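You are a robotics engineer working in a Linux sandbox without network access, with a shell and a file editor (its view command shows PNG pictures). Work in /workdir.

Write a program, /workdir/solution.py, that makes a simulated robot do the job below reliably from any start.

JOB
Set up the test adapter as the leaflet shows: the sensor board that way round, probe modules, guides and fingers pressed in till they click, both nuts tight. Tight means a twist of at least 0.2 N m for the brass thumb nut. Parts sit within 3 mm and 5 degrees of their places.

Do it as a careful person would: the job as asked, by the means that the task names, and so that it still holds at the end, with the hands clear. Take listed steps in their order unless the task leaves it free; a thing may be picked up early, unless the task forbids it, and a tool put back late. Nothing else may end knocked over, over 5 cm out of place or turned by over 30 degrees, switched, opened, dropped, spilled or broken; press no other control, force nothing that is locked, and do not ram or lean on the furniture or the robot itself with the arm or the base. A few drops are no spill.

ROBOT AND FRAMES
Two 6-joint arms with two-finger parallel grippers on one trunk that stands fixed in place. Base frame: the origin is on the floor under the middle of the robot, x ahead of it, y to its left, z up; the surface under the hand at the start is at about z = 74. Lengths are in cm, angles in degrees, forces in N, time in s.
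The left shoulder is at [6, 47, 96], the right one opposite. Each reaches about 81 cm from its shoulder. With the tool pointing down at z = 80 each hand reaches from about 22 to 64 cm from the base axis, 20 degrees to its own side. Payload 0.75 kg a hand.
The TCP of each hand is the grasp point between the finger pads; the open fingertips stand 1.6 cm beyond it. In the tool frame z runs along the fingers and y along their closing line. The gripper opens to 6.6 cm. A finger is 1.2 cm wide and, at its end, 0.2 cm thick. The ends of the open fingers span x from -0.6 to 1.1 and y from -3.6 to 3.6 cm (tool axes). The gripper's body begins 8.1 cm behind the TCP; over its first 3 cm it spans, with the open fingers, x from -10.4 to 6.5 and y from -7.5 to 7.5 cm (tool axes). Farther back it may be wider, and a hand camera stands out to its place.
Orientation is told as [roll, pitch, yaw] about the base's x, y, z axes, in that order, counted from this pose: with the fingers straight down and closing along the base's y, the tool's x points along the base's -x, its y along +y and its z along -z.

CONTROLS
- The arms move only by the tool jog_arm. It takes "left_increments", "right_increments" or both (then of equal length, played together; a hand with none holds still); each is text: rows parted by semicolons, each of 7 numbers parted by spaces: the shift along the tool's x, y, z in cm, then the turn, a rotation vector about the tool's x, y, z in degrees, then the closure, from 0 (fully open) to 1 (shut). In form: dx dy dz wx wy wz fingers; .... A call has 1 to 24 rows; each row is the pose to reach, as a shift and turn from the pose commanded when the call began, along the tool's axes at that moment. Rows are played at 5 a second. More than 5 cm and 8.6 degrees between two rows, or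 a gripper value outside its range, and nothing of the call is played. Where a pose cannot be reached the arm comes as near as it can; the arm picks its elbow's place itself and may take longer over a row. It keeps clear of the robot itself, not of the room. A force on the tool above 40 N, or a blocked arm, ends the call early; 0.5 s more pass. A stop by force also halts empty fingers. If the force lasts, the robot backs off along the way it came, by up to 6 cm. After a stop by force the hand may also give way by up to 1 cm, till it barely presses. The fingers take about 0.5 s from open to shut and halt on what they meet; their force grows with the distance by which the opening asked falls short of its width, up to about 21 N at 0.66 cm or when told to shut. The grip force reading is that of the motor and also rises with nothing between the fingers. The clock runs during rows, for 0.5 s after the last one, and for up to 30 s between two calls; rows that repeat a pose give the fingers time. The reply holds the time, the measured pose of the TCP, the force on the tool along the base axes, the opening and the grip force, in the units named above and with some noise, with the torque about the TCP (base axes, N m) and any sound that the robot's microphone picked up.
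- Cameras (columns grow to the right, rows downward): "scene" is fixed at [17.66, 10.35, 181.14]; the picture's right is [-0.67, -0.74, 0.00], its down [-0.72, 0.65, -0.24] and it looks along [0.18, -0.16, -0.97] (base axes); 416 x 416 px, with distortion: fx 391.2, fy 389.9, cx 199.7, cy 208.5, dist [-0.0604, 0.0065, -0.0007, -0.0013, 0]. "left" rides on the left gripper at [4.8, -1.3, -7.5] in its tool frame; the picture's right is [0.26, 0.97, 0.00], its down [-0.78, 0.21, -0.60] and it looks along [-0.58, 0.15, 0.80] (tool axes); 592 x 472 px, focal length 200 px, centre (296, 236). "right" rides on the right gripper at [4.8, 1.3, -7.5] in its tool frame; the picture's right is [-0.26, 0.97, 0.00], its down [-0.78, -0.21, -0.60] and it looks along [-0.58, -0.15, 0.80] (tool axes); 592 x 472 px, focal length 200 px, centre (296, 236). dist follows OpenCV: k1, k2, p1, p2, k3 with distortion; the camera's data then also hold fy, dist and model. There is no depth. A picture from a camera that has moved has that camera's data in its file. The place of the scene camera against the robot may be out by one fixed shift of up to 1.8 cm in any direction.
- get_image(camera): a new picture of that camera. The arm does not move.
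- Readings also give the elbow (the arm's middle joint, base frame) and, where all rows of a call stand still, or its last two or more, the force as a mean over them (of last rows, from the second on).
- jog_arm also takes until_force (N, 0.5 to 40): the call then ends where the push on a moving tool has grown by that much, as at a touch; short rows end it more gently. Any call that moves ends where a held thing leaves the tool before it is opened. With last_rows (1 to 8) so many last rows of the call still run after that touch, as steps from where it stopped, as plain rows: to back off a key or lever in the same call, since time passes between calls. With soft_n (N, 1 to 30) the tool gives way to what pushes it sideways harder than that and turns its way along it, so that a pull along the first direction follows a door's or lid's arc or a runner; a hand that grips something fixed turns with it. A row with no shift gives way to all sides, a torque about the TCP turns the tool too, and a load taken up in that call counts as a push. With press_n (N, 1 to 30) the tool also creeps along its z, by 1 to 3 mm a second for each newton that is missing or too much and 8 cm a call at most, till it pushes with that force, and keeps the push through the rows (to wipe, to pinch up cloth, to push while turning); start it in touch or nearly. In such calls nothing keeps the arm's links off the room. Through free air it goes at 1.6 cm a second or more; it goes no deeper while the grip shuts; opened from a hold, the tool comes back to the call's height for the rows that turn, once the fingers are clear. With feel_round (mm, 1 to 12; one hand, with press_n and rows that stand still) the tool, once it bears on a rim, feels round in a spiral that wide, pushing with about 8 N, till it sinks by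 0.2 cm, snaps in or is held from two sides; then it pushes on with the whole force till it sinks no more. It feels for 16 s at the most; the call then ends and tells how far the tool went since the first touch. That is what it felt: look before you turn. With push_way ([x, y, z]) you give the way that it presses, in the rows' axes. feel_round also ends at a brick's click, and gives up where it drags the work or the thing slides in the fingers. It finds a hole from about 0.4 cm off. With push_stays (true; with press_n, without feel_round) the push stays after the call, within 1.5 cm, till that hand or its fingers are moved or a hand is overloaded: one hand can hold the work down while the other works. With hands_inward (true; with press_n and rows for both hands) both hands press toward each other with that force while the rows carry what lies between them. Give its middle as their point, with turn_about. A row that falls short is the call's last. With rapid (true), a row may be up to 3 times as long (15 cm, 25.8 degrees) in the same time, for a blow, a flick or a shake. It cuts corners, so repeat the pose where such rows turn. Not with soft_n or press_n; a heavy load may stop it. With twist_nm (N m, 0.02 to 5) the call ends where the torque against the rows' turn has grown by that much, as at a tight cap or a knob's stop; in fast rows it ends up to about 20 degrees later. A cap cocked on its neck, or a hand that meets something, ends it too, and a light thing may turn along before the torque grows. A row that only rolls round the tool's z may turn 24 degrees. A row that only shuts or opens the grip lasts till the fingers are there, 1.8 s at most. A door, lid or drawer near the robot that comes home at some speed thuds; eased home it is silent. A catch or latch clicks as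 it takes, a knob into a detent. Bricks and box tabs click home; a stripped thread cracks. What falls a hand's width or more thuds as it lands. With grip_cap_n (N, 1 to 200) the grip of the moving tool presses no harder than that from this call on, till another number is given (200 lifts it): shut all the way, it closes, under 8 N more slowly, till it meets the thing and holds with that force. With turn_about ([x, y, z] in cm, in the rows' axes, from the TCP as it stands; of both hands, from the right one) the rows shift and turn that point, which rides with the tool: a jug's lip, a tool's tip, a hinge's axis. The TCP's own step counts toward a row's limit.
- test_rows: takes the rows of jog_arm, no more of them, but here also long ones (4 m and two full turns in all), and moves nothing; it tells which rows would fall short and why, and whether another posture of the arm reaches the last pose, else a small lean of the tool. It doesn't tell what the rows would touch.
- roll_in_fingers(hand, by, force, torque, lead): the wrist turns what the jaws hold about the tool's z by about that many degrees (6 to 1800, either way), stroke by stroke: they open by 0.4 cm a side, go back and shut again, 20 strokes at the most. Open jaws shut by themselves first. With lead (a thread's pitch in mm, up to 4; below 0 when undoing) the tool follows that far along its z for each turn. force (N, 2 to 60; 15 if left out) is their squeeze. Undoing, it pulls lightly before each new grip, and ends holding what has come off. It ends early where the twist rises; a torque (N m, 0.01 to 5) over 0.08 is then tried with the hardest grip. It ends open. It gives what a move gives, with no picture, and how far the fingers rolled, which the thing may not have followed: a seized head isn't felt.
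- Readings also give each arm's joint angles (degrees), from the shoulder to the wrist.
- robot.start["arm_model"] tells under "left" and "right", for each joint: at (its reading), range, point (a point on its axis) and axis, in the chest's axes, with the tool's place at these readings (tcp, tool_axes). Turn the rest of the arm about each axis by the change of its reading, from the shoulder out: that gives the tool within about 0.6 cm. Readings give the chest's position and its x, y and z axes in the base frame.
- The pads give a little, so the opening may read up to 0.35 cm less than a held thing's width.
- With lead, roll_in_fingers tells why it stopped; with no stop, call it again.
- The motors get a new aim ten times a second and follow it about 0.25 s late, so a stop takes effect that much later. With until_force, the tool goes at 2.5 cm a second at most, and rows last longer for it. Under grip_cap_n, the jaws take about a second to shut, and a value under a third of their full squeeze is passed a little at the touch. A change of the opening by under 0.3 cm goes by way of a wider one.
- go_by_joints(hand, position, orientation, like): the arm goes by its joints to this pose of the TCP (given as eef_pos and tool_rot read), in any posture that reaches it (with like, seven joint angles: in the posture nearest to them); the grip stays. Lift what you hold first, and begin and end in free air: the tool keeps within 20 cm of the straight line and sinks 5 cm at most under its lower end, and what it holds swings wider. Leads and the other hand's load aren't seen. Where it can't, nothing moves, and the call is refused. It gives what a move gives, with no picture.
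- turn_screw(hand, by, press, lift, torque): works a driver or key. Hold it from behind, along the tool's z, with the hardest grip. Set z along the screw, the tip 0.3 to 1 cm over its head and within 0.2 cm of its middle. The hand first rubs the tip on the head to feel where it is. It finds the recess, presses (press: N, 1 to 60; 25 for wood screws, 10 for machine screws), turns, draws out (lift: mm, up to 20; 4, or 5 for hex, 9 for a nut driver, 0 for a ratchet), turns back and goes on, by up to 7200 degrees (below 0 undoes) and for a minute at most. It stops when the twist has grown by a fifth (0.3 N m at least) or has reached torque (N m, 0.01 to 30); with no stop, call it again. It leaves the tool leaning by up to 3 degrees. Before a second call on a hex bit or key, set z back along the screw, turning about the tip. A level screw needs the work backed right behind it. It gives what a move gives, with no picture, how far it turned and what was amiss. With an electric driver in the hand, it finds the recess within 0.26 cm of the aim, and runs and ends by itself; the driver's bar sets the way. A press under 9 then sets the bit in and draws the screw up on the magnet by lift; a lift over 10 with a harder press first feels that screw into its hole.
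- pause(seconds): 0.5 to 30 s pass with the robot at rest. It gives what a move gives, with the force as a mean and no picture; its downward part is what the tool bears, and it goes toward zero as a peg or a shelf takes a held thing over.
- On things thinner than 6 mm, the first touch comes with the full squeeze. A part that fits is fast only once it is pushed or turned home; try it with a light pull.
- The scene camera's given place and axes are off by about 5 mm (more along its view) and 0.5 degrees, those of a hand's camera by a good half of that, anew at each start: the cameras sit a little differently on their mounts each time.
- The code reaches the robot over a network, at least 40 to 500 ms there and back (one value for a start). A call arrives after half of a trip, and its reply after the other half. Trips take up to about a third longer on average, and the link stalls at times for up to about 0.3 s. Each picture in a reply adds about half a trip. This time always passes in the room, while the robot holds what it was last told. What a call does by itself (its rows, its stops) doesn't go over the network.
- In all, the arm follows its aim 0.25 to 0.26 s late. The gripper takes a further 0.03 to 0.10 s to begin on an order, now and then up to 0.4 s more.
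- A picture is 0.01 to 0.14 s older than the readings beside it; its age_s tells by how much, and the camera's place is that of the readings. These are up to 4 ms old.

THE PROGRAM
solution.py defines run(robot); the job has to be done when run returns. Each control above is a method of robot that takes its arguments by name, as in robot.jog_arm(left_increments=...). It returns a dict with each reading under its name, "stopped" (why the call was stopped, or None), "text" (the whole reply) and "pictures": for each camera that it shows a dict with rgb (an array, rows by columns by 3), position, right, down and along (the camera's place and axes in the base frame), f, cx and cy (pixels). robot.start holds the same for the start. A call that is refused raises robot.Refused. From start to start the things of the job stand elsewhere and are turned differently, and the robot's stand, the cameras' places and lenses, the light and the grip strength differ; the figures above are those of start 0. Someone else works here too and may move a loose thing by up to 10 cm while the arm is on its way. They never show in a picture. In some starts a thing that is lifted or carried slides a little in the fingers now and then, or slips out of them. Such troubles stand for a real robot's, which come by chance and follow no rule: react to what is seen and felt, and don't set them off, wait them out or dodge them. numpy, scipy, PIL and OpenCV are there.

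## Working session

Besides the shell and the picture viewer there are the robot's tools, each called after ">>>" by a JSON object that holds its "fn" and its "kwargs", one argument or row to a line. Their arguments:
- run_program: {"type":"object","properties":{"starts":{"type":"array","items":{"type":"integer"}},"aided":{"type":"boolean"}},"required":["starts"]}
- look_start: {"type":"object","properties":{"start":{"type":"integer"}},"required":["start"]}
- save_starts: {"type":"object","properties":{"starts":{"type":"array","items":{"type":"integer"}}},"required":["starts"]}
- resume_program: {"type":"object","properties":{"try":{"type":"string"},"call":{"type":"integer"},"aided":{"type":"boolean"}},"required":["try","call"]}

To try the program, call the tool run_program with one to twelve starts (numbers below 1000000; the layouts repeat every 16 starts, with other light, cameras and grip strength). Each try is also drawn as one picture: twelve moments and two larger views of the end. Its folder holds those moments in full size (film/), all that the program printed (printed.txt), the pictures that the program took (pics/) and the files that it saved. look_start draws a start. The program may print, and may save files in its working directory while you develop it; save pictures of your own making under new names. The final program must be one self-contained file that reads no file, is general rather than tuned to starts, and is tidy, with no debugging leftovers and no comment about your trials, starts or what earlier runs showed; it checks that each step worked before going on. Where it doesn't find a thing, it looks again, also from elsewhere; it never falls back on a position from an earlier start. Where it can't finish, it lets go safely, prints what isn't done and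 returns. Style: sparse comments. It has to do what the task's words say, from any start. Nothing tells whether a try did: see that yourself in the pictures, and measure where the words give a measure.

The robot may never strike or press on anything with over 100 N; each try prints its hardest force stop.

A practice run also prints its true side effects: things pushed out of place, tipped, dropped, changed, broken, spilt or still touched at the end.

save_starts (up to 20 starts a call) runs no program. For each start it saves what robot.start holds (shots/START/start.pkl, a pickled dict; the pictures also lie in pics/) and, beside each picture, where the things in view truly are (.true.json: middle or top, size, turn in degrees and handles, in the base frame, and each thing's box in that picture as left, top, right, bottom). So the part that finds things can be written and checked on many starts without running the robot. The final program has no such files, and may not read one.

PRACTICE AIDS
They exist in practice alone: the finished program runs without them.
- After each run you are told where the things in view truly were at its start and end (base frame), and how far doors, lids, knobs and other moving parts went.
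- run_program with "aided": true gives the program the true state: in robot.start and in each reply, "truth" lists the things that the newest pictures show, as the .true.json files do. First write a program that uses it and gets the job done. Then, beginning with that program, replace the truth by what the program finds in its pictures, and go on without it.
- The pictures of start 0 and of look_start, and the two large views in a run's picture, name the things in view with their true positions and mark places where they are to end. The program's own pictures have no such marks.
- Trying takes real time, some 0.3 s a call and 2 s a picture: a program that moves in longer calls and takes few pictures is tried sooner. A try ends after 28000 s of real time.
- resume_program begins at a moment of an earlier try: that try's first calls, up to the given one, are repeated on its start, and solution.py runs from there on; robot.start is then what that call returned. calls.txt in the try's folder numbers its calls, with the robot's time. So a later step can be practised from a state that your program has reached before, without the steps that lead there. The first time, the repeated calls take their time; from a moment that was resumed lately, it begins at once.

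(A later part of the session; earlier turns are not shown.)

View /workdir/v/a.png

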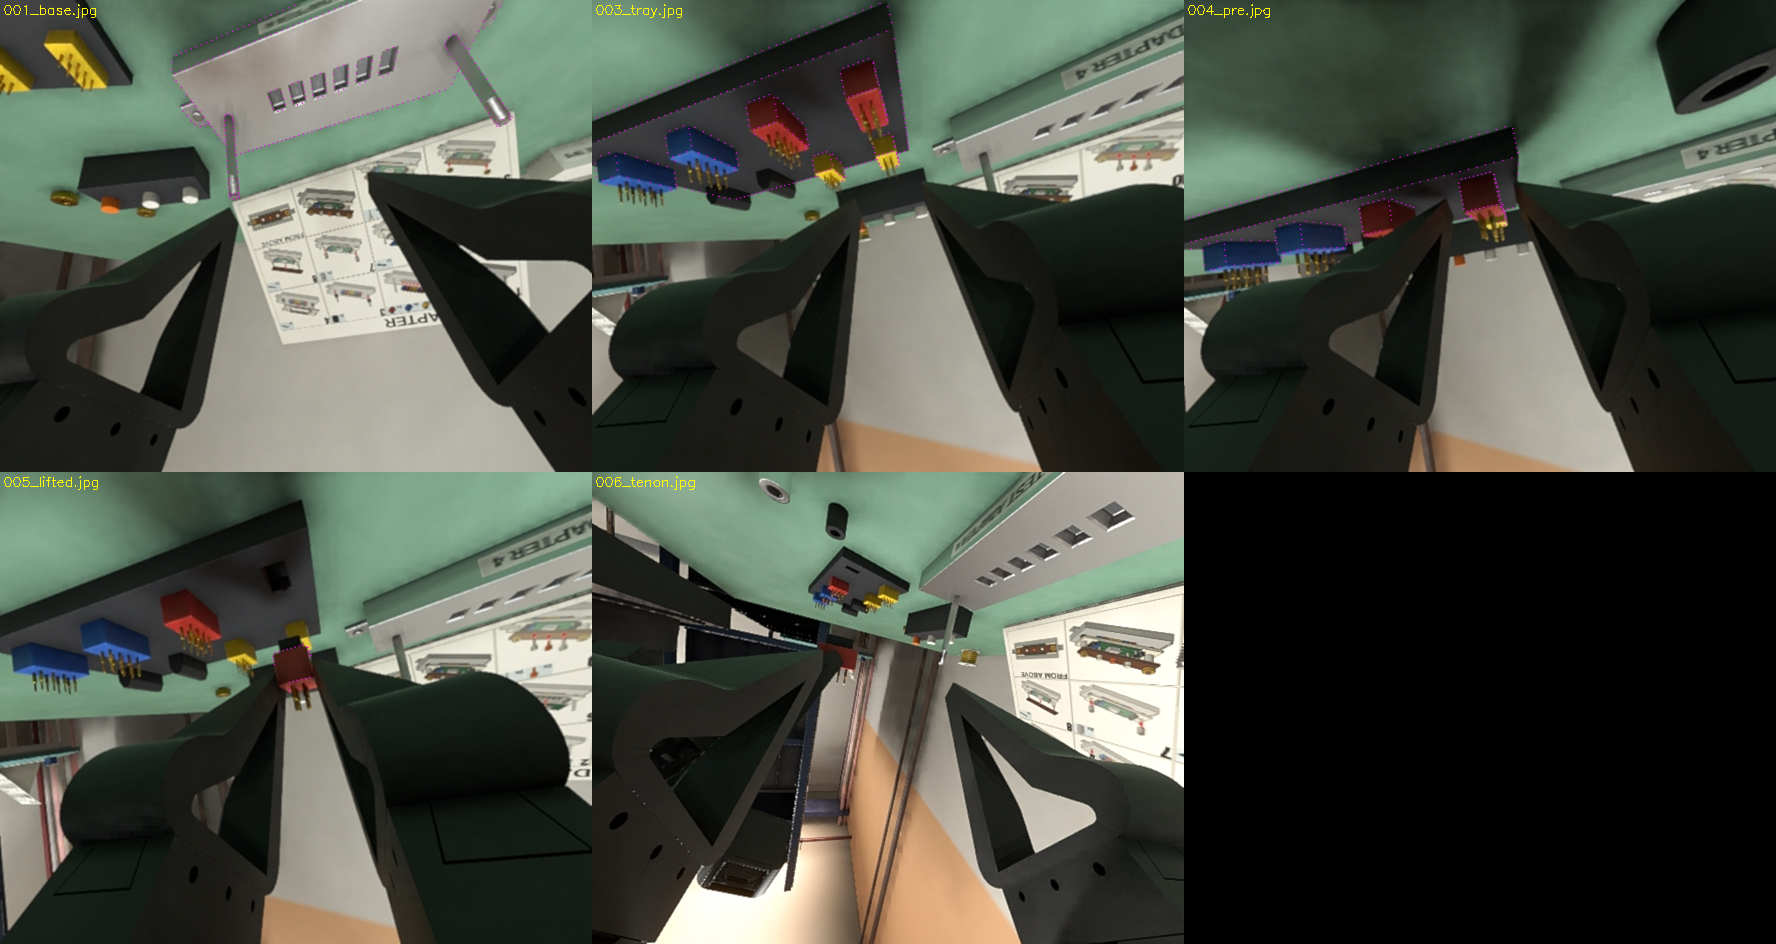

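```bash
cd /workdir; ls; wc -l src/*.py *.py
```

```text
calib.py
dev.py
exp.py
fric.pkl
harness.py
kdata.pkl
kin.py
ld.py
mont.py
ortho.py
pics
probe_lib.py
rig0.pkl
runs
shots
solution.py
src
start0
t1.py
t10.py
t11.py
t12.py
t2.py
t3.py
t4.py
t5.py
t6.py
t7.py
t8.py
t9.py
v
  137 src/a_geom.py
  292 src/b_vision.py
  316 src/c_arm.py
   67 src/d_parts.py
   59 calib.py
   22 dev.py
   54 exp.py
   31 harness.py
   23 kin.py
   13 ld.py
   14 mont.py
   15 ortho.py
   23 probe_lib.py
    2 solution.py
   32 t1.py
   16 t10.py
   33 t11.py
   38 t12.py
   19 t2.py
   33 t3.py
   30 t4.py
   17 t5.py
    7 t6.py
   39 t7.py
   29 t8.py
   32 t9.py
 1393 total
```

```bash
cd /workdir; cat src/a_geom.py src/b_vision.py
```

```text
"""Assembles the test adapter with two soft arms, guided by the hand cameras."""
import cv2
import numpy as np
from scipy.spatial.transform import Rotation

UP = np.array([0.0, 0.0, 1.0])
DOWN = np.diag([-1.0, 1.0, -1.0])
TABLE = 74.0


# ---------------------------------------------------------------- geometry

def rot(vector):
    return cv2.Rodrigues(np.radians(np.asarray(vector, float)))[0]


def unrot(matrix):
    return Rotation.from_matrix(matrix).as_rotvec(degrees=True)


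def rx(angle):
    return rot([angle, 0, 0])


def ry(angle):
    return rot([0, angle, 0])


def rz(angle):
    return rot([0, 0, angle])


def frame(place=(0, 0, 0), turn=None):
    T = np.eye(4)
    T[:3, 3] = place
    if turn is not None:
        T[:3, :3] = turn
    return T


def inv(T):
    return frame(-T[:3, :3].T @ T[:3, 3], T[:3, :3].T)


def apply(T, points):
    return np.asarray(points, float) @ T[:3, :3].T + T[:3, 3]


def shifted(T, by):
    return frame(by) @ T


def nudge(T, step):
    """T shifted and turned along its own axes."""
    return T @ frame(step[:3], rot(step[3:]))


def between(A, B):
    """The step with which nudge(A, step) is B."""
    D = inv(A) @ B
    return np.r_[D[:3, 3], unrot(D[:3, :3])]


def norm(v):
    return float(np.linalg.norm(v))


def unit(v):
    return np.asarray(v, float) / max(norm(v), 1e-9)


def wrap(angle, period=360.0):
    return (angle + period / 2) % period - period / 2


def yaw_of(T):
    return float(np.degrees(np.arctan2(T[1, 0] - T[0, 1], T[0, 0] + T[1, 1])))


def lean_of(T):
    return float(np.degrees(np.arccos(np.clip(T[2, 2], -1, 1))))


def leaning(heading, tilt, spin=0.0):
    """Tool axes: fingers tilted from straight down toward the heading, then spun."""
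    return rz(heading) @ ry(-tilt) @ rz(spin) @ DOWN


# -------------------------------------------------------------- kinematics

SHOULDER = np.array([6.0, -47.0, 96.0])
UPPER, FORE, HAND = np.array([5.955, 0.0, 30.0]), 30.0, 19.98
MIRROR = np.diag([1.0, -1.0, 1.0, 1.0])
FLANGE = ry(-90) @ DOWN


def sided(side, T):
    return MIRROR @ T @ MIRROR if side == 'left' else T


def forward(side, q):
    upper = rz(q[0]) @ ry(q[1])
    fore = upper @ ry(q[2] - 90)
    R = fore @ rx(q[3]) @ ry(q[4]) @ rx(q[5]) @ FLANGE
    return sided(side, frame(SHOULDER + upper @ UPPER + fore[:, 0] * FORE + R[:, 2] * HAND, R))


def jacobian(side, q):
    """The tool's shift (cm) and turn (degrees) along the base's axes, per degree of each joint."""
    T = forward(side, q)
    moved = [forward(side, q + 0.01 * e) for e in np.eye(6)]
    return np.array([np.r_[M[:3, 3] - T[:3, 3], unrot(M[:3, :3] @ T[:3, :3].T)] for M in moved]).T / 0.01


def wrist_of(side, T):
    T = sided(side, T)
    return T[:3, 3] - HAND * T[:3, 2] - SHOULDER


def arm_joints(w):
    """Waist, shoulder and elbow for a place of the wrist, told from the shoulder."""
    a, d = norm(UPPER), norm(w)
    crank = np.degrees(np.arctan2(UPPER[0], UPPER[2]))
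    bend = np.degrees(np.arccos(np.clip((d * d - a * a - FORE ** 2) / (2 * a * FORE), -1, 1)))
    rise = np.degrees(np.arcsin(w[2] / d) + np.arccos(np.clip((d * d + a * a - FORE ** 2) / (2 * a * d), -1, 1)))
    return np.array([np.degrees(np.arctan2(w[1], w[0])), 90 - crank - rise, bend + crank])


def joints_for(side, T, near=None):
    """Joint angles for a pose: the wrist nearest to near, or else with the least forearm roll."""
    q = arm_joints(wrist_of(side, T))
    E = (rz(q[0]) @ ry(q[1] + q[2] - 90)).T @ sided(side, T)[:3, :3] @ FLANGE.T
    w = np.degrees([np.arctan2(E[1, 0], -E[2, 0]), np.arccos(np.clip(E[0, 0], -1, 1)), np.arctan2(E[0, 1], E[0, 2])])
    other = wrap(w * [1, -1, 1] + [180, 0, 180])
    if near is None:
        return np.r_[q, w if abs(w[0]) < 115 else other]
    return np.r_[q, min((w, other), key=lambda v: norm(v - near[3:]))]


# ------------------------------------------------------- edge-based vision

class Shape:
    """A part as the camera sees it: edges to match and solids that hide them."""

    def __init__(self):
        self.lines, self.rings, self.rods, self.boxes, self.drums = [], [], [], [], []

    def line(self, a, b, weight=1.0):
        self.lines.append(np.r_[a, b, weight])
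        return self

    def rect(self, centre, size, z, weight=1.0):
        corners = [(centre[0] + i * size[0] / 2, centre[1] + j * size[1] / 2, z)
                   for i, j in ((-1, -1), (1, -1), (1, 1), (-1, 1))]
        for k in range(4):
            self.line(corners[k], corners[k - 1], weight)
        return self

    def solid(self, centre, size, z0, z1):
        self.boxes.append(np.array([[centre[0] - size[0] / 2, centre[1] - size[1] / 2, z0],
                                    [centre[0] + size[0] / 2, centre[1] + size[1] / 2, z1]]))
        return self

    def box(self, centre, size, z0, z1, top=1.0, sides=1.0, foot=1.0):
        if top:
            self.rect(centre, size, z1, top)
        if foot:
            self.rect(centre, size, z0, foot)
        for i in (-1, 1) if sides else ():
            for j in (-1, 1):
                x, y = centre[0] + i * size[0] / 2, centre[1] + j * size[1] / 2
                self.line((x, y, z0), (x, y, z1), sides)
        return self.solid(centre, size, z0, z1)

    def ring(self, centre, radius, z, weight=1.0):
        self.rings.append(np.r_[centre, z, radius, weight])
        return self

    def drum(self, centre, radius, z0, z1, top=1.0, sides=1.0, foot=1.0):
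        if top:
            self.ring(centre, radius, z1, top)
        if foot:
            self.ring(centre, radius, z0, foot)
        if sides:
            self.rods.append(np.r_[centre, z0, z1, radius, sides])
        self.drums.append(np.r_[centre, z0, z1, radius])
        return self

    def add(self, other, at=(0, 0, 0), weight=1.0):
        x, y, z = at
        if weight:
            self.lines += [(v + [x, y, z, x, y, z, 0]) * [1, 1, 1, 1, 1, 1, weight] for v in other.lines]
            self.rings += [(v + [x, y, z, 0, 0]) * [1, 1, 1, 1, weight] for v in other.rings]
            self.rods += [(v + [x, y, z, z, 0, 0]) * [1, 1, 1, 1, 1, weight] for v in other.rods]
        self.boxes += [v + [x, y, z] for v in other.boxes]
        self.drums += [v + [x, y, z, z, 0] for v in other.drums]
        return self

    def samples(self, eye, pitch):
        """Edge points, tangents and weights, about pitch radians apart as seen from the eye."""
        lines = list(self.lines)
        for x, y, z0, z1, r, w in self.rods:
            d = eye[:2] - (x, y)
            if norm(d) > r * 1.05:
                for s in (-1, 1):
                    a = np.arctan2(d[1], d[0]) + s * np.arccos(r / norm(d))
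                    u, v = x + r * np.cos(a), y + r * np.sin(a)
                    lines.append(np.array([u, v, z0, u, v, z1, w]))
        out = []
        if lines:
            L = np.array(lines)
            a, d = L[:, :3], L[:, 3:6] - L[:, :3]
            sight = a + d / 2 - eye
            span = np.linalg.norm(np.cross(d, sight), axis=1) / (sight ** 2).sum(1)
            count = np.clip((span / pitch).astype(int), 0, 60)
            k = np.repeat(np.arange(len(L)), count)
            t = (np.arange(len(k)) - np.repeat(np.cumsum(count) - count, count) + 0.75) / (count[k] + 0.5)
            out.append(np.c_[a[k] + d[k] * t[:, None], d[k] / np.linalg.norm(d[k], axis=1)[:, None], L[k, 6]])
        for x, y, z, r, w in self.rings:
            n = int(np.clip(2 * np.pi * r / norm(eye - (x, y, z)) / pitch, 8, 80))
            c, s = np.cos(np.arange(n) * 2 * np.pi / n), np.sin(np.arange(n) * 2 * np.pi / n)
            out.append(np.c_[x + r * c, y + r * s, np.full(n, z), -s, c, np.zeros(n), np.full(n, w)])
        out = np.vstack(out)
        return out[:, :3], out[:, 3:6], out[:, 6]

    def hides(self, eye, points, grow):
        """Which points lie behind the solids, grown by that much."""
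        ray = points - eye
        ray = np.where(np.abs(ray) < 1e-9, 1e-9, ray)
        hidden = np.zeros(len(points), bool)
        if self.boxes:
            B = np.array(self.boxes)
            t0 = (B[:, None, 0] - grow - eye) / ray
            t1 = (B[:, None, 1] + grow - eye) / ray
            enter, leave = np.minimum(t0, t1).max(2), np.maximum(t0, t1).min(2)
            hidden |= ((enter < leave) & (enter < 1) & (leave > 0)).any(0)
        for x, y, z0, z1, r in self.drums:
            o = eye[:2] - (x, y)
            a, b = (ray[:, :2] ** 2).sum(1), ray[:, :2] @ o
            root = np.sqrt(np.maximum(b * b - a * (o @ o - (r + grow) ** 2), 0))
            t0, t1 = (z0 - grow - eye[2]) / ray[:, 2], (z1 + grow - eye[2]) / ray[:, 2]
            enter = np.maximum((-b - root) / a, np.minimum(t0, t1))
            leave = np.minimum((-b + root) / a, np.maximum(t0, t1))
            hidden |= (enter < leave) & (enter < 1) & (leave > 0)
        return hidden


class View:
    """One picture; pose is the camera's frame (right, down, along)."""

    def __init__(self, picture):
        self.rgb = np.ascontiguousarray(picture['rgb'][:, :, :3])
        self.image = cv2.GaussianBlur(self.rgb.astype(np.float32), (0, 0), 0.6)
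        self.focal = np.array([picture['f'], picture.get('fy', picture['f'])], float)
        self.centre = np.array([picture['cx'], picture['cy']], float) - 0.5
        self.dist = picture.get('dist')
        u, _, vt = np.linalg.svd(np.array([picture['right'], picture['down'], picture['along']], float).T)
        self.pose = frame(picture['position'], u @ vt)
        self.free = np.zeros(self.rgb.shape[:2], np.uint8)
        self.free[3:-3, 3:-3] = 1

    def pixels(self, local):
        xy = local[..., :2] / np.maximum(local[..., 2:], 0.3)
        if self.dist is not None:
            k1, k2, p1, p2, k3 = self.dist
            x, y = np.clip(xy[..., 0], -1.2, 1.2), np.clip(xy[..., 1], -1.2, 1.2)
            r2 = x * x + y * y
            k = 1 + r2 * (k1 + r2 * (k2 + r2 * k3))
            xy = np.stack([x * k + 2 * p1 * x * y + p2 * (r2 + 2 * x * x),
                           y * k + p1 * (r2 + 2 * y * y) + 2 * p2 * x * y], -1)
        return xy * self.focal + self.centre

    def project(self, points):
        return self.pixels(apply(inv(self.pose), points))

    def sees(self, uv):
        h, w = self.free.shape
        uv = np.rint(uv).astype(int)
        return self.free[np.clip(uv[..., 1], 0, h - 1), np.clip(uv[..., 0], 0, w - 1)] > 0

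    def read(self, uv, image=None):
        uv = np.asarray(uv, np.float32)
        return cv2.remap(self.image if image is None else image, uv[..., 0], uv[..., 1],
                         cv2.INTER_LINEAR, borderMode=cv2.BORDER_REPLICATE)


class Fit:
    """A fitted pose, its information matrix, and how well the picture bears it out."""

    def __init__(self, pose, info, share, count):
        self.pose, self.info, self.share, self.count = pose, info, share, count


def visible_edges(view, shape, T, others=(), pitch=4.0):
    eye = apply(inv(T), view.pose[:3, 3])
    points, tangents, weights = shape.samples(eye, pitch / view.focal[0])
    local = apply(inv(view.pose) @ T, points)
    keep = (local[:, 2] > 1.5) & view.sees(view.pixels(local))
    points, tangents, weights = points[keep], tangents[keep], weights[keep]
    keep = ~shape.hides(eye, points, -0.025)
    for other, place in others:
        keep &= ~other.hides(apply(inv(place), view.pose[:3, 3]), apply(inv(place) @ T, points), 0.08)
    return points[keep], tangents[keep], weights[keep]


def edge_normals(view, C, points, tangents):
    uv = view.pixels(apply(C, points))
    along = view.pixels(apply(C, points + 0.02 * tangents)) - uv
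    along /= np.maximum(np.linalg.norm(along, axis=1), 1e-9)[:, None]
    return uv, along[:, ::-1] * [1, -1]


def edge_profiles(view, uv, normals, reach):
    """Colour gradient across each edge, at half-pixel steps within reach."""
    steps = np.arange(-reach - 1, reach + 1.01, 0.5)
    spots = uv[:, None] + steps[None, :, None] * normals[:, None]
    side = (normals[:, ::-1] * [1, -1])[:, None] * 1.3
    colour = (view.read(spots) + view.read(spots + side) + view.read(spots - side)) / 3
    change = np.sqrt(((colour[:, 4:] - colour[:, :-4]) ** 2).mean(2)) / 2
    level = (colour[:, 4:] + colour[:, :-4]).mean(2) / 2
    return steps[2:-2], change / (0.35 + level / 150) * view.sees(spots[:, 2:-2])


def edge_offsets(view, uv, normals, reach):
    """Distance to the likeliest image edge along each normal, and its strength."""
    steps, g = edge_profiles(view, uv, normals, reach + 1)
    mid = g[:, 1:-1]
    peak = (mid >= g[:, :-2]) & (mid > g[:, 2:]) & (g[:, :-2] > 0) & (g[:, 2:] > 0)
    merit = peak * mid / (mid + 8) * np.exp(-0.5 * (steps[1:-1] / (0.7 * reach)) ** 2)
    k, n = merit.argmax(1) + 1, np.arange(len(g))
    a, b, c = g[n, k - 1], g[n, k], g[n, k + 1]
    offset = steps[k] + 0.25 * np.clip((a - c) / np.minimum(a - 2 * b + c, -1e-6), -1, 1)
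    return offset, np.where(merit.max(1) > 0, np.clip((b - 1.2) / 4, 0, 1), 0)


def edge_jacobian(view, C, points, normals):
    """Change of the edge offsets per cm and degree along the shape's own axes."""
    local = apply(C, points)
    n = normals * view.focal
    g = np.c_[n, -(n * local[:, :2]).sum(1) / local[:, 2]] / local[:, 2:] @ C[:3, :3]
    return np.c_[g, np.radians(np.cross(points, g))]


def refine(view, shape, T, prior, info, others=(), reaches=(6, 4, 3, 2, 2)):
    """Pulls the shape onto the picture's edges; prior and info say what was known."""
    share, count, total = 0.0, 0, info
    for reach in reaches:
        points, tangents, weights = visible_edges(view, shape, T, others)
        if len(points) < 6:
            return Fit(T, info, 0.0, 0)
        C = inv(view.pose) @ T
        uv, normals = edge_normals(view, C, points, tangents)
        offset, strength = edge_offsets(view, uv, normals, reach)
        J = edge_jacobian(view, C, points, normals)
        back, step = between(T, prior), np.zeros(6)
        for scale in (reach, reach / 2, max(reach / 4, 0.6), max(reach / 4, 0.6)):
            w = 0.7 * weights * strength / (1 + ((offset - J @ step) / scale) ** 2) ** 2
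            total = J.T @ (J * w[:, None]) + info
            step = np.linalg.solve(total, J.T @ (w * offset) + info @ back)
        T = nudge(T, step)
        hit = weights * strength * np.exp(-0.5 * ((offset - J @ step) / 0.8) ** 2)
        share, count = float(hit.sum() / weights.sum()), float(hit.sum())
    return Fit(T, total, share, count)


def spread(*sigmas):
    return np.diag(1 / np.square(np.hstack(sigmas).astype(float)))


def carried(info, D):
    """Information about a frame, told along the axes of the frame D within it."""
    R, p = D[:3, :3], D[:3, 3]
    A = np.zeros((6, 6))
    A[:3, :3] = A[3:, 3:] = R
    A[:3, 3:] = np.radians(np.cross(p, R.T).T)
    return A.T @ info @ A


def edge_field(view):
    """Per direction, how well an edge of that direction is borne out near each pixel."""
    if not hasattr(view, 'field'):
        dx, dy = (cv2.Sobel(view.image, cv2.CV_32F, i, 1 - i, scale=1 / 8) for i in (1, 0))
        xx, xy, yy = (dx * dx).mean(2), (dx * dy).mean(2), (dy * dy).mean(2)
        size = np.sqrt(xx + yy) / (0.35 + view.image.mean(2) / 150)
        angle = 0.5 * np.arctan2(2 * xy, xx - yy)
        strength = np.clip((size - 1.2) / 5, 0, 1)
        view.field = np.array([
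            cv2.GaussianBlur(cv2.dilate((strength * np.cos(angle - k * np.pi / 12) ** 12).astype(np.float32),
                                        np.ones((3, 3), np.uint8)), (0, 0), 1.2) for k in range(12)])
        view.field[:, view.free == 0] = 0.3
    return view.field


def locate(view, shape, prior, info, others=(), tries=3):
    """Searches the prior's range for the pose whose edges match best, then refines it."""
    points, tangents, weights = visible_edges(view, shape, prior, others, pitch=6.0)
    if len(points) < 6:
        return Fit(prior, info, 0.0, 0)
    field, rng = edge_field(view), np.random.default_rng(1)
    pick = rng.permutation(len(points))[:160]
    points, tangents, weights = points[pick], tangents[pick], weights[pick]
    C = inv(view.pose) @ prior
    normals = edge_normals(view, C, points, tangents)[1]
    bins = np.rint(np.arctan2(normals[:, 1], normals[:, 0]) * 12 / np.pi).astype(int) % 12
    root = np.linalg.cholesky(np.linalg.inv(info))

    def merit(z):
        steps = z @ root.T
        turns = Rotation.from_rotvec(steps[:, 3:], degrees=True).as_matrix()
        uv = np.rint(view.pixels(apply(C, points @ turns.transpose(0, 2, 1) + steps[:, None, :3]))).astype(int)
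        found = field[bins, np.clip(uv[..., 1], 0, field.shape[1] - 1), np.clip(uv[..., 0], 0, field.shape[2] - 1)]
        return found @ weights / weights.sum() - 0.004 * (z ** 2).sum(1)

    z = np.vstack([np.zeros(6), rng.normal(size=(1500, 6))])
    z = z[np.argsort(-merit(z))[:24]]
    for width in (0.4, 0.3, 0.2, 0.12, 0.07):
        trial = z[:, None] + width * rng.normal(size=(len(z), 40, 6))
        trial[:, 0] = z
        scores = merit(trial.reshape(-1, 6)).reshape(len(z), -1)
        z = trial[np.arange(len(z)), scores.argmax(1)][np.argsort(-scores.max(1))]
    starts = [prior]
    for candidate in z:
        T = nudge(prior, root @ candidate)
        gaps = [np.abs(view.project(apply(T, points)) - view.project(apply(S, points))).mean() for S in starts]
        if min(gaps) > 1.5 and len(starts) <= tries:
            starts.append(T)
    fits = [refine(view, shape, T, prior, info, others, (5, 3, 2, 2)) for T in starts]
    return max(fits, key=lambda f: f.share * min(1.0, f.count / max(g.count for g in fits) + 0.2 if f.count else 0)
               - 0.003 * between(prior, f.pose) @ info @ between(prior, f.pose))
```

```bash
cd /workdir; cat src/c_arm.py src/d_parts.py
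```

```text
# ------------------------------------------------------------------ the hand

OPEN = 6.6
TIP = np.array([0.25, 0.0, 1.68])
BLADE = np.array([(-0.23, 0.05, 1.7), (0.75, 0.05, 1.7), (-0.23, 0.25, 1.7), (0.75, 0.25, 1.7), (2.15, 0.45, -4.0),
                  (2.15, 2.67, -4.0), (-2.65, 0.7, -5.1), (-2.4, 0.75, -5.7), (-2.0, 2.7, -5.5)])
KNUCKLE = np.array([(x, d, z) for x, z in ((2.15, -4.0), (2.5, -4.7), (2.58, -5.4), (2.3, -5.8), (0, -5.9))
                    for d in (0.55, 2.75)])
SLIDE = np.array([(x, d, z) for x in (-1.9, 1.95) for d in (0.78, 2.75) for z in (-5.8, -7.4)])


def on_finger(points, width, sign):
    return (np.asarray(points, float) + [0, width / 2, 0]) * [1, sign, 1]


def finger_edges(width):
    shape = Shape()
    for sign in (-1, 1):
        shape.line(*on_finger([(0.71, 0.57, 1.72), (1.48, 1.97, -1.78)], width, sign))
        shape.line(*on_finger([(-0.23, 0.09, 1.72), (-2.41, 0.68, -4.28)], width, sign))
        shape.line(*on_finger([(0.71, 0.05, 1.72), (-0.23, 0.05, 1.72)], width, sign), 2.0)
    return shape


class Halt(Exception):
    """A step did not work out."""


# ------------------------------------------------------------------- the arm

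STIFFNESS = np.radians([43.0, 265.0, 227.0, 10.0, 37.0, 10.4])
LIMITS = np.array([[-170, 170], [-100, 67], [20, 160], [-168, 168], [-100, 121], [-168, 168]])


def pose_read(reply, side):
    turn = Rotation.from_euler('xyz', reply[side + '_tool_rot'], degrees=True).as_matrix()
    return frame(reply[side + '_eef_pos'], turn @ DOWN)


def gap(A, B):
    """Shift and turn from A to B along the base's axes."""
    return np.r_[B[:3, 3] - A[:3, 3], unrot(B[:3, :3] @ A[:3, :3].T)]


class Arm:
    """One arm. Poses are true ones: the readings with the joints' offsets added.

    Friction leaves each joint a dead band round its aim; lean tells at which end of it the joint rests.
    """

    def __init__(self, robot, side):
        self.robot, self.side = robot, side
        self.nominal = inv(pose_read(robot.start, side)) @ View(robot.start['pictures'][side]).pose
        self.errors = np.zeros(12)
        self.take(robot.start)
        self.aim, self.lean, self.lost = self.q.copy(), np.zeros(6), True
        self.closure, self.sounds = 0.0, ''

    def take(self, reply):
        self.fuse(np.delete(reply[self.side + '_joint angles'], 2).astype(float), pose_read(reply, self.side))
        self.width = float(reply[self.side + '_width'])
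        self.reply = reply

    def fuse(self, q, T):
        weight = 1 / np.r_[[0.015] * 3, [0.05] * 3]
        A = np.vstack([jacobian(self.side, q) * weight[:, None], np.eye(6) / 0.08])
        self.q = q + np.linalg.lstsq(A, np.r_[gap(forward(self.side, q), T) * weight, np.zeros(6)], rcond=None)[0]

    @property
    def pose(self):
        return forward(self.side, self.q + self.errors[:6])

    def camera(self, errors=None):
        errors = self.errors if errors is None else errors
        return forward(self.side, self.q + errors[:6]) @ nudge(self.nominal, errors[6:])

    def joints(self, T, near=None):
        return joints_for(self.side, T, None if near is None else near + self.errors[:6]) - self.errors[:6]

    def view_of(self, picture):
        view = View(picture)
        self.fuse(self.q, view.pose @ inv(self.nominal))
        view.pose = nudge(self.nominal, self.errors[6:])
        mask = np.zeros_like(view.free)
        for part in (BLADE, KNUCKLE, SLIDE):
            for sign in (-1, 1):
                outline = np.clip(view.project(on_finger(part, self.width, sign)), -5000, 5000)
                cv2.fillConvexPoly(mask, cv2.convexHull(np.rint(outline).astype(np.int32)), 1)
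        view.free[cv2.dilate(mask, np.ones((7, 7), np.uint8)) > 0] = 0
        view.pose = self.camera()
        return view

    def look(self):
        return self.view_of(self.robot.get_image(camera=self.side)['pictures'][self.side])

    def band(self, q):
        """Middle and half width of each joint's dead band, which follow the arm's weight."""
        J = jacobian(self.side, q)
        elbow = 30.6 * np.sin(np.radians(q[1] + 11.2))
        wrist = norm(wrist_of(self.side, forward(self.side, q))[:2])
        sag = 0.12 + 0.02 * elbow + 0.0112 * wrist + 0.25 * max(-J[2, 4], 0)
        middle = np.array([0, -sag, -0.42, 1.1 * J[2, 3], 0.4 * J[2, 4], 0])
        return middle, np.array([0.13, 0.1 + 0.68 * sag, 0.4, 0.15, 0.19, 0.14])

    def send(self, aims, closures=None, **options):
        start = forward(self.side, self.aim)
        closures = [self.closure] * len(aims) if closures is None else closures
        rows = ';'.join(' '.join('%.4f' % v for v in np.r_[between(start, forward(self.side, q)), c])
                        for q, c in zip(aims, closures))
        reply = self.robot.jog_arm(**{self.side + '_increments': rows}, **options)
        self.aim, self.closure = np.array(aims[-1]), closures[-1]
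        self.take(reply)
        self.sounds += ' '.join(line for line in reply['text'].lower().split('\n') if 'sound' in line)
        if reply['stopped'] or 'out of reach' in reply['text']:
            self.aim, self.lean, self.lost = self.q + self.band(self.q)[0], np.zeros(6), True
            return False
        return True

    def play(self, aims, **options):
        """Sends the aims in as many rows and calls as the limits ask for."""
        rows, last = [], self.aim
        for q in aims:
            step = gap(forward(self.side, last), forward(self.side, q))
            n = int(max(norm(step[:3]) / 4.5, norm(step[3:]) / 7.8, np.abs(q - last).max() / 12)) + 1
            rows += [last + (q - last) * k / n for k in range(1, n + 1)]
            last = q
        calls = -(-len(rows) // 20)
        return all(self.send(part, **options) for part in np.array_split(np.array(rows), calls))

    def regain(self):
        """Makes the commanded pose known again; the hand must be in free air."""
        aim = self.q + self.band(self.q)[0]
        aim[2] = max(aim[2], LIMITS[2, 0] + 4)
        T = forward(self.side, aim)
        turn = Rotation.from_matrix(T[:3, :3] @ DOWN).as_euler('xyz', degrees=True)
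        try:
            self.take(self.robot.go_by_joints(hand=self.side, position=T[:3, 3].tolist(), orientation=turn.tolist(),
                                              like=np.insert(aim, 2, 0).tolist()))
        except self.robot.Refused:
            return
        self.aim, self.lean, self.lost = aim, np.zeros(6), False

    def follow(self, path, **options):
        """Moves along joint angles, taking up each joint's dead band where it turns back."""
        aims, last = [], self.q
        for k, q in enumerate(path):
            ahead = path[min(k + 1, len(path) - 1)] - last
            lean = np.where(np.abs(ahead) > 0.08, np.sign(ahead), self.lean)
            if k == 0 and (lean != self.lean)[:3].any():
                middle, half = self.band(last)
                aims.append(last + middle + 0.85 * half * lean)
            middle, half = self.band(q)
            aims.append(q + middle + 0.95 * half * lean)
            self.lean, last = lean, q
        return self.play(aims, **options)

    def line_to(self, T, start=None, pace=2.5):
        """Joint angles along a straight line, easing in and out."""
        q = self.q if start is None else start
        A = forward(self.side, q + self.errors[:6])
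        goal, step = self.joints(T, q), gap(A, T)
        return self.course(q, goal, [A[:3, 3], T[:3, 3]], pace) if norm(step[3:]) > 12 else self.straight(q, A, step, pace)

    def straight(self, q, A, step, pace):
        n, path = int(max(norm(step[:3]) / pace, norm(step[3:]) / 4) * 1.4) + 2, []
        for t in np.sin(np.arange(1, n + 1) / n * np.pi / 2):
            q = self.joints(frame(A[:3, 3] + t * step[:3], rot(t * step[3:]) @ A[:3, :3]), q)
            q[2] = max(q[2], LIMITS[2, 0] - 2)
            path.append(q)
        return path

    def course(self, q0, q1, places, pace=3.5, turning=(0.0, 1.0)):
        """Joint angles that lead the TCP through the places while the wrist's joints turn evenly."""
        places = np.array(places)
        lengths = np.r_[0, np.cumsum(np.linalg.norm(np.diff(places, axis=0), axis=1) + 1e-6)]
        turn = np.abs(q1 - q0).max() / (turning[1] - turning[0])
        n = int(max(lengths[-1] / pace, turn / 7) * 1.25) + 3
        offsets, path, q = self.errors[:6], [], q0 + self.errors[:6]
        for s in np.arange(1, n) / n:
            t = s - 0.1 * np.sin(2 * np.pi * s)
            place = np.array([np.interp(t * lengths[-1], lengths, places[:, i]) for i in range(3)])
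            q = np.r_[q[:3], (q0 + offsets + np.interp(t, turning, (0, 1)) * (q1 - q0))[3:]]
            for _ in range(12):
                wrist = wrist_of(self.side, frame(place, forward(self.side, q)[:3, :3]))
                wrist[:2] *= min(1.0, np.sqrt(max(60.15 ** 2 - wrist[2] ** 2, 1)) / norm(wrist[:2]))
                q[:3] += 0.7 * (arm_joints(wrist) - q[:3])
            path.append(q - offsets)
        return path + [q1]

    def correction(self, T, slack):
        """The joint step toward T that spares the big joints, as they stick and slip, where the wrist can do it."""
        J, error = jacobian(self.side, self.q + self.errors[:6]), gap(self.pose, T)
        weight = 1 / np.r_[0.03, 0.03, slack, 0.3, 0.3, 0.3]
        best = None
        for k in range(8):
            used = np.array([k & 1, k & 2, k & 4, 1, 1, 1]) > 0
            A = np.vstack([J[:, used] * weight[:, None], np.eye(used.sum()) * 0.25])
            b = np.r_[error * weight, np.zeros(used.sum())]
            step = np.zeros(6)
            step[used] = np.linalg.lstsq(A, b, rcond=None)[0]
            cost = norm(A @ step[used] - b) ** 2 + (used[:3] * np.where(step * self.lean < 0, 5.0, 1.5)[:3]).sum()
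            if best is None or cost < best[0]:
                best = cost, step
        return best[1]

    def step(self, step, pace=0.25, **options):
        """A small joint step from where the arm rests."""
        half = self.band(self.q)[1]
        lean = np.where(np.abs(step) > 0.04, np.sign(step), self.lean)
        start = self.aim + 0.85 * half * (lean - self.lean)
        length = norm(jacobian(self.side, self.q)[:3] @ step)
        n = min(int(length / pace) + 2, 12)
        aims = [start] if (lean != self.lean)[:3].any() else []
        self.lean = lean
        return self.play(aims + [start + t * step for t in np.sin(np.arange(1, n + 1) / n * np.pi / 2)], **options)

    def settle(self, T, within=0.06, slack=0.12, tries=4, **options):
        """Steps toward T till it is met within that much sideways; returns what is left."""
        for _ in range(tries):
            error = gap(self.pose, T)
            if norm(error[:2]) < within and abs(error[2]) < 1.5 * slack and norm(error[3:]) < 0.6 + 3 * within:
                break
            if not self.step(self.correction(T, slack), **options):
                break
        return gap(self.pose, T)

    def move(self, T, pace=2.5):
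        if not self.follow(self.line_to(T, pace=pace)):
            raise Halt('the %s arm was stopped on its way' % self.side)

    def travel(self, T, height):
        """Up to that height, across and down to T."""
        if self.lost:
            self.regain()
        here, there = self.pose[:3, 3], T[:3, 3]
        top = [np.r_[p[:2], max(height, p[2])] for p in (here, there)]
        lengths = np.array([top[0][2] - here[2], norm(top[1] - top[0]), top[1][2] - there[2]]) + 0.5
        turning = np.cumsum(lengths)[:2] / lengths.sum() + np.array([-0.3, 0.3]) * lengths[[0, 2]] / lengths.sum()
        if not self.follow(self.course(self.q, self.joints(T), [here, *top, there], turning=turning)):
            raise Halt('the %s arm was stopped on its way' % self.side)

    def fingers(self, width, rows=3, **options):
        closure = float(np.clip(1 - width / OPEN, 0, 1))
        self.send([self.aim] * rows, [closure] * rows, **options)

    def load(self, force, at):
        """The change of aim with which the joints bear on a point with that force."""
        J = jacobian(self.side, self.q + self.errors[:6])
        moment = np.cross(at - self.pose[:3, 3], force)
        return (np.degrees(J[:3].T @ force) + J[3:].T @ moment) / 100 / STIFFNESS


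class Rig:
    """Learns the joints' offsets, the cameras' mounts and the base plate's place from pictures of the plate."""

    def __init__(self, arms, base):
        self.arms = arms
        own = np.r_[0.5, 0.5, 0.5, 3.5, 3.5, 3.5, 0.3, 0.3, 0.35, 0.25, 0.25, 0.25]
        self.state = np.r_[np.zeros(24), base[:3, 3], yaw_of(base)]
        self.cov = np.diag(np.r_[own, own, 1.2, 1.2, 0.03, 2.5] ** 2)

    def base(self, state=None):
        state = self.state if state is None else state
        return frame(state[24:27], rz(state[27]))

    def own(self, arm, state):
        k = 12 * self.arms.index(arm)
        return state[k:k + 12]

    def linear(self, seen):
        now = seen(self.state)
        return now, np.array([between(now, seen(self.state + 0.01 * e)) for e in np.eye(28)]).T / 0.01

    def update(self, seen, measured, noise):
        start = self.state
        for _ in range(2):
            now, H = self.linear(seen)
            gain = self.cov @ H.T @ np.linalg.inv(H @ self.cov @ H.T + noise)
            self.state = start + gain @ (between(now, measured) + H @ (self.state - start))
        self.cov = self.cov - gain @ H @ self.cov
        for arm in self.arms:
            arm.errors = self.own(arm, self.state).copy()

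    def doubt(self, arm, T):
        """Covariance of a thing's pose as this arm's camera would tell it."""
        H = self.linear(lambda state: inv(arm.camera(self.own(arm, state))) @ T)[1]
        return H @ self.cov @ H.T

    def learn_mount(self, arm, picture):
        view = View(picture)
        view.pose, T = np.eye(4), inv(arm.nominal)
        weak = carried(spread([0.4] * 3, [0.3] * 3), T)
        fit = locate(view, finger_edges(arm.width), T, weak)
        if fit.share > 0.75:
            self.update(lambda state: inv(nudge(arm.nominal, self.own(arm, state)[6:])), fit.pose,
                        np.linalg.inv(fit.info) + np.diag(np.square([0.02, 0.02, 0.02, 0.1, 0.1, 0.1])))
        return fit.share > 0.75

    def learn_base(self, arm, view, shape, others=()):
        """Fits the base plate in this view; returns its pose there, or None."""
        def seen(state):
            return inv(arm.camera(self.own(arm, state))) @ self.base(state)

        flex = carried(spread([0.07] * 3, [0.12] * 3), inv(arm.pose) @ self.base())
        H = self.linear(seen)[1]
        cov = H @ self.cov @ H.T + np.linalg.inv(flex)
        search = locate if np.sqrt(np.diag(cov)[:3].max()) > 0.2 else lambda *a: refine(*a[:3], *a[2:], (4, 3, 2, 2))
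        fit = search(view, shape, self.base(), np.linalg.inv(2 * cov), others)
        if fit.share < 0.45 or fit.count < 25:
            return None
        measured = inv(view.pose) @ fit.pose
        self.update(seen, measured, 2 * np.linalg.inv(fit.info) + np.linalg.inv(flex))
        view.pose = arm.camera()
        return view.pose @ measured


# ----------------------------------------------------------------- the parts
# Each frame has x across the thing, y along it to the left, and z = 0 at the face it rests on.

STUD, STUD_TOP = 9.5, 8.39
SHORT, PLATE, TALL, BRIDGE = 1.8, 0.75, 3.0, 1.0


def base_shape():
    shape = Shape().box((0, 0), (8.99, 22.92), -2.08, 0, foot=0.3, sides=0.5)
    for k in range(6):
        shape.rect((0, (2.5 - k) * 1.9), (1.98, 1.21), 0, 0.7)
    for i in (-1, 1):
        shape.drum((0, i * STUD), 0.385, 0, 6.5, top=0, foot=0.5).drum((0, i * STUD), 0.37, 6.5, STUD_TOP, foot=0)
        shape.box((0, i * 12.57), (2.39, 2.22), -2.08, -1.73, foot=0, sides=0)
    return shape


def module_shape():
    return Shape().box((0, 0), (2.58, 1.49), 0, 1.38).solid((0, 0), (2.0, 0.8), 1.38, 2.5)


def guide_shape():
    shape = Shape().solid((0, 0), (3.18, 1.18), 0, 1.0).solid((0, 0), (3.18, 0.45), 0, 1.57)
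    outline = [(-0.59, 0), (-0.59, 1.0), (-0.22, 1.57), (0.22, 1.57), (0.59, 1.0), (0.59, 0)]
    for k, (y, z) in enumerate(outline):
        shape.line((-1.59, y, z), (1.59, y, z), 1.0 if z < 0.5 else 0.6)
        for x in (-1.59, 1.59):
            shape.line((x, y, z), (x, *outline[k - 1]))
    return shape


def tube_shape(radius, height):
    return Shape().drum((0, 0), radius, 0, height).ring((0, 0), 0.45, height, 0.6)


def carrier_shape():
    shape = Shape().box((0, 0), (5.6, 21.6), 0, PLATE, foot=0.6).rect((0, 0), (3.08, 11.52), PLATE)
    for i in (-1, 1):
        shape.rect((0, i * 6.84), (2.02, 0.66), PLATE).ring((0, i * STUD), 0.43, PLATE)
        shape.line((i * 2.81, -6.1, 1.25), (i * 2.81, 6.1, 1.25), 0.4).solid((i * 2.6, 0), (0.4, 12.3), PLATE, 1.2)
    return shape


def board_shape():
    shape = Shape().box((0, 0), (4.6, 12.4), 0, 0.16, foot=0.3, sides=0)
    return shape.box((0, 0), (2.39, 3.0), 0.16, 1.56, foot=0.6).box((0, -5.42), (3.17, 0.79), 0.16, 1.16)


def bridge_shape():
    shape = Shape().box((0, 0), (3.6, 21.6), 0, BRIDGE, foot=0.6)
    for y, radius in ((-STUD, 0.43), (-4.2, 0.32), (0, 0.32), (4.2, 0.32), (STUD, 0.43)):
        shape.ring((0, y), radius, BRIDGE)
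    return shape


def head_shape():
    return Shape().drum((0, 0), 0.8, 0, 1.37, foot=0.7)


def tray_shape():
    return Shape().box((0, 0), (9.97, 17.95), 0, 1.2, foot=0.6)


def block_shape():
    return Shape().box((0, 0), (5.0, 12.0), 0, 4.18, foot=0.6)
```

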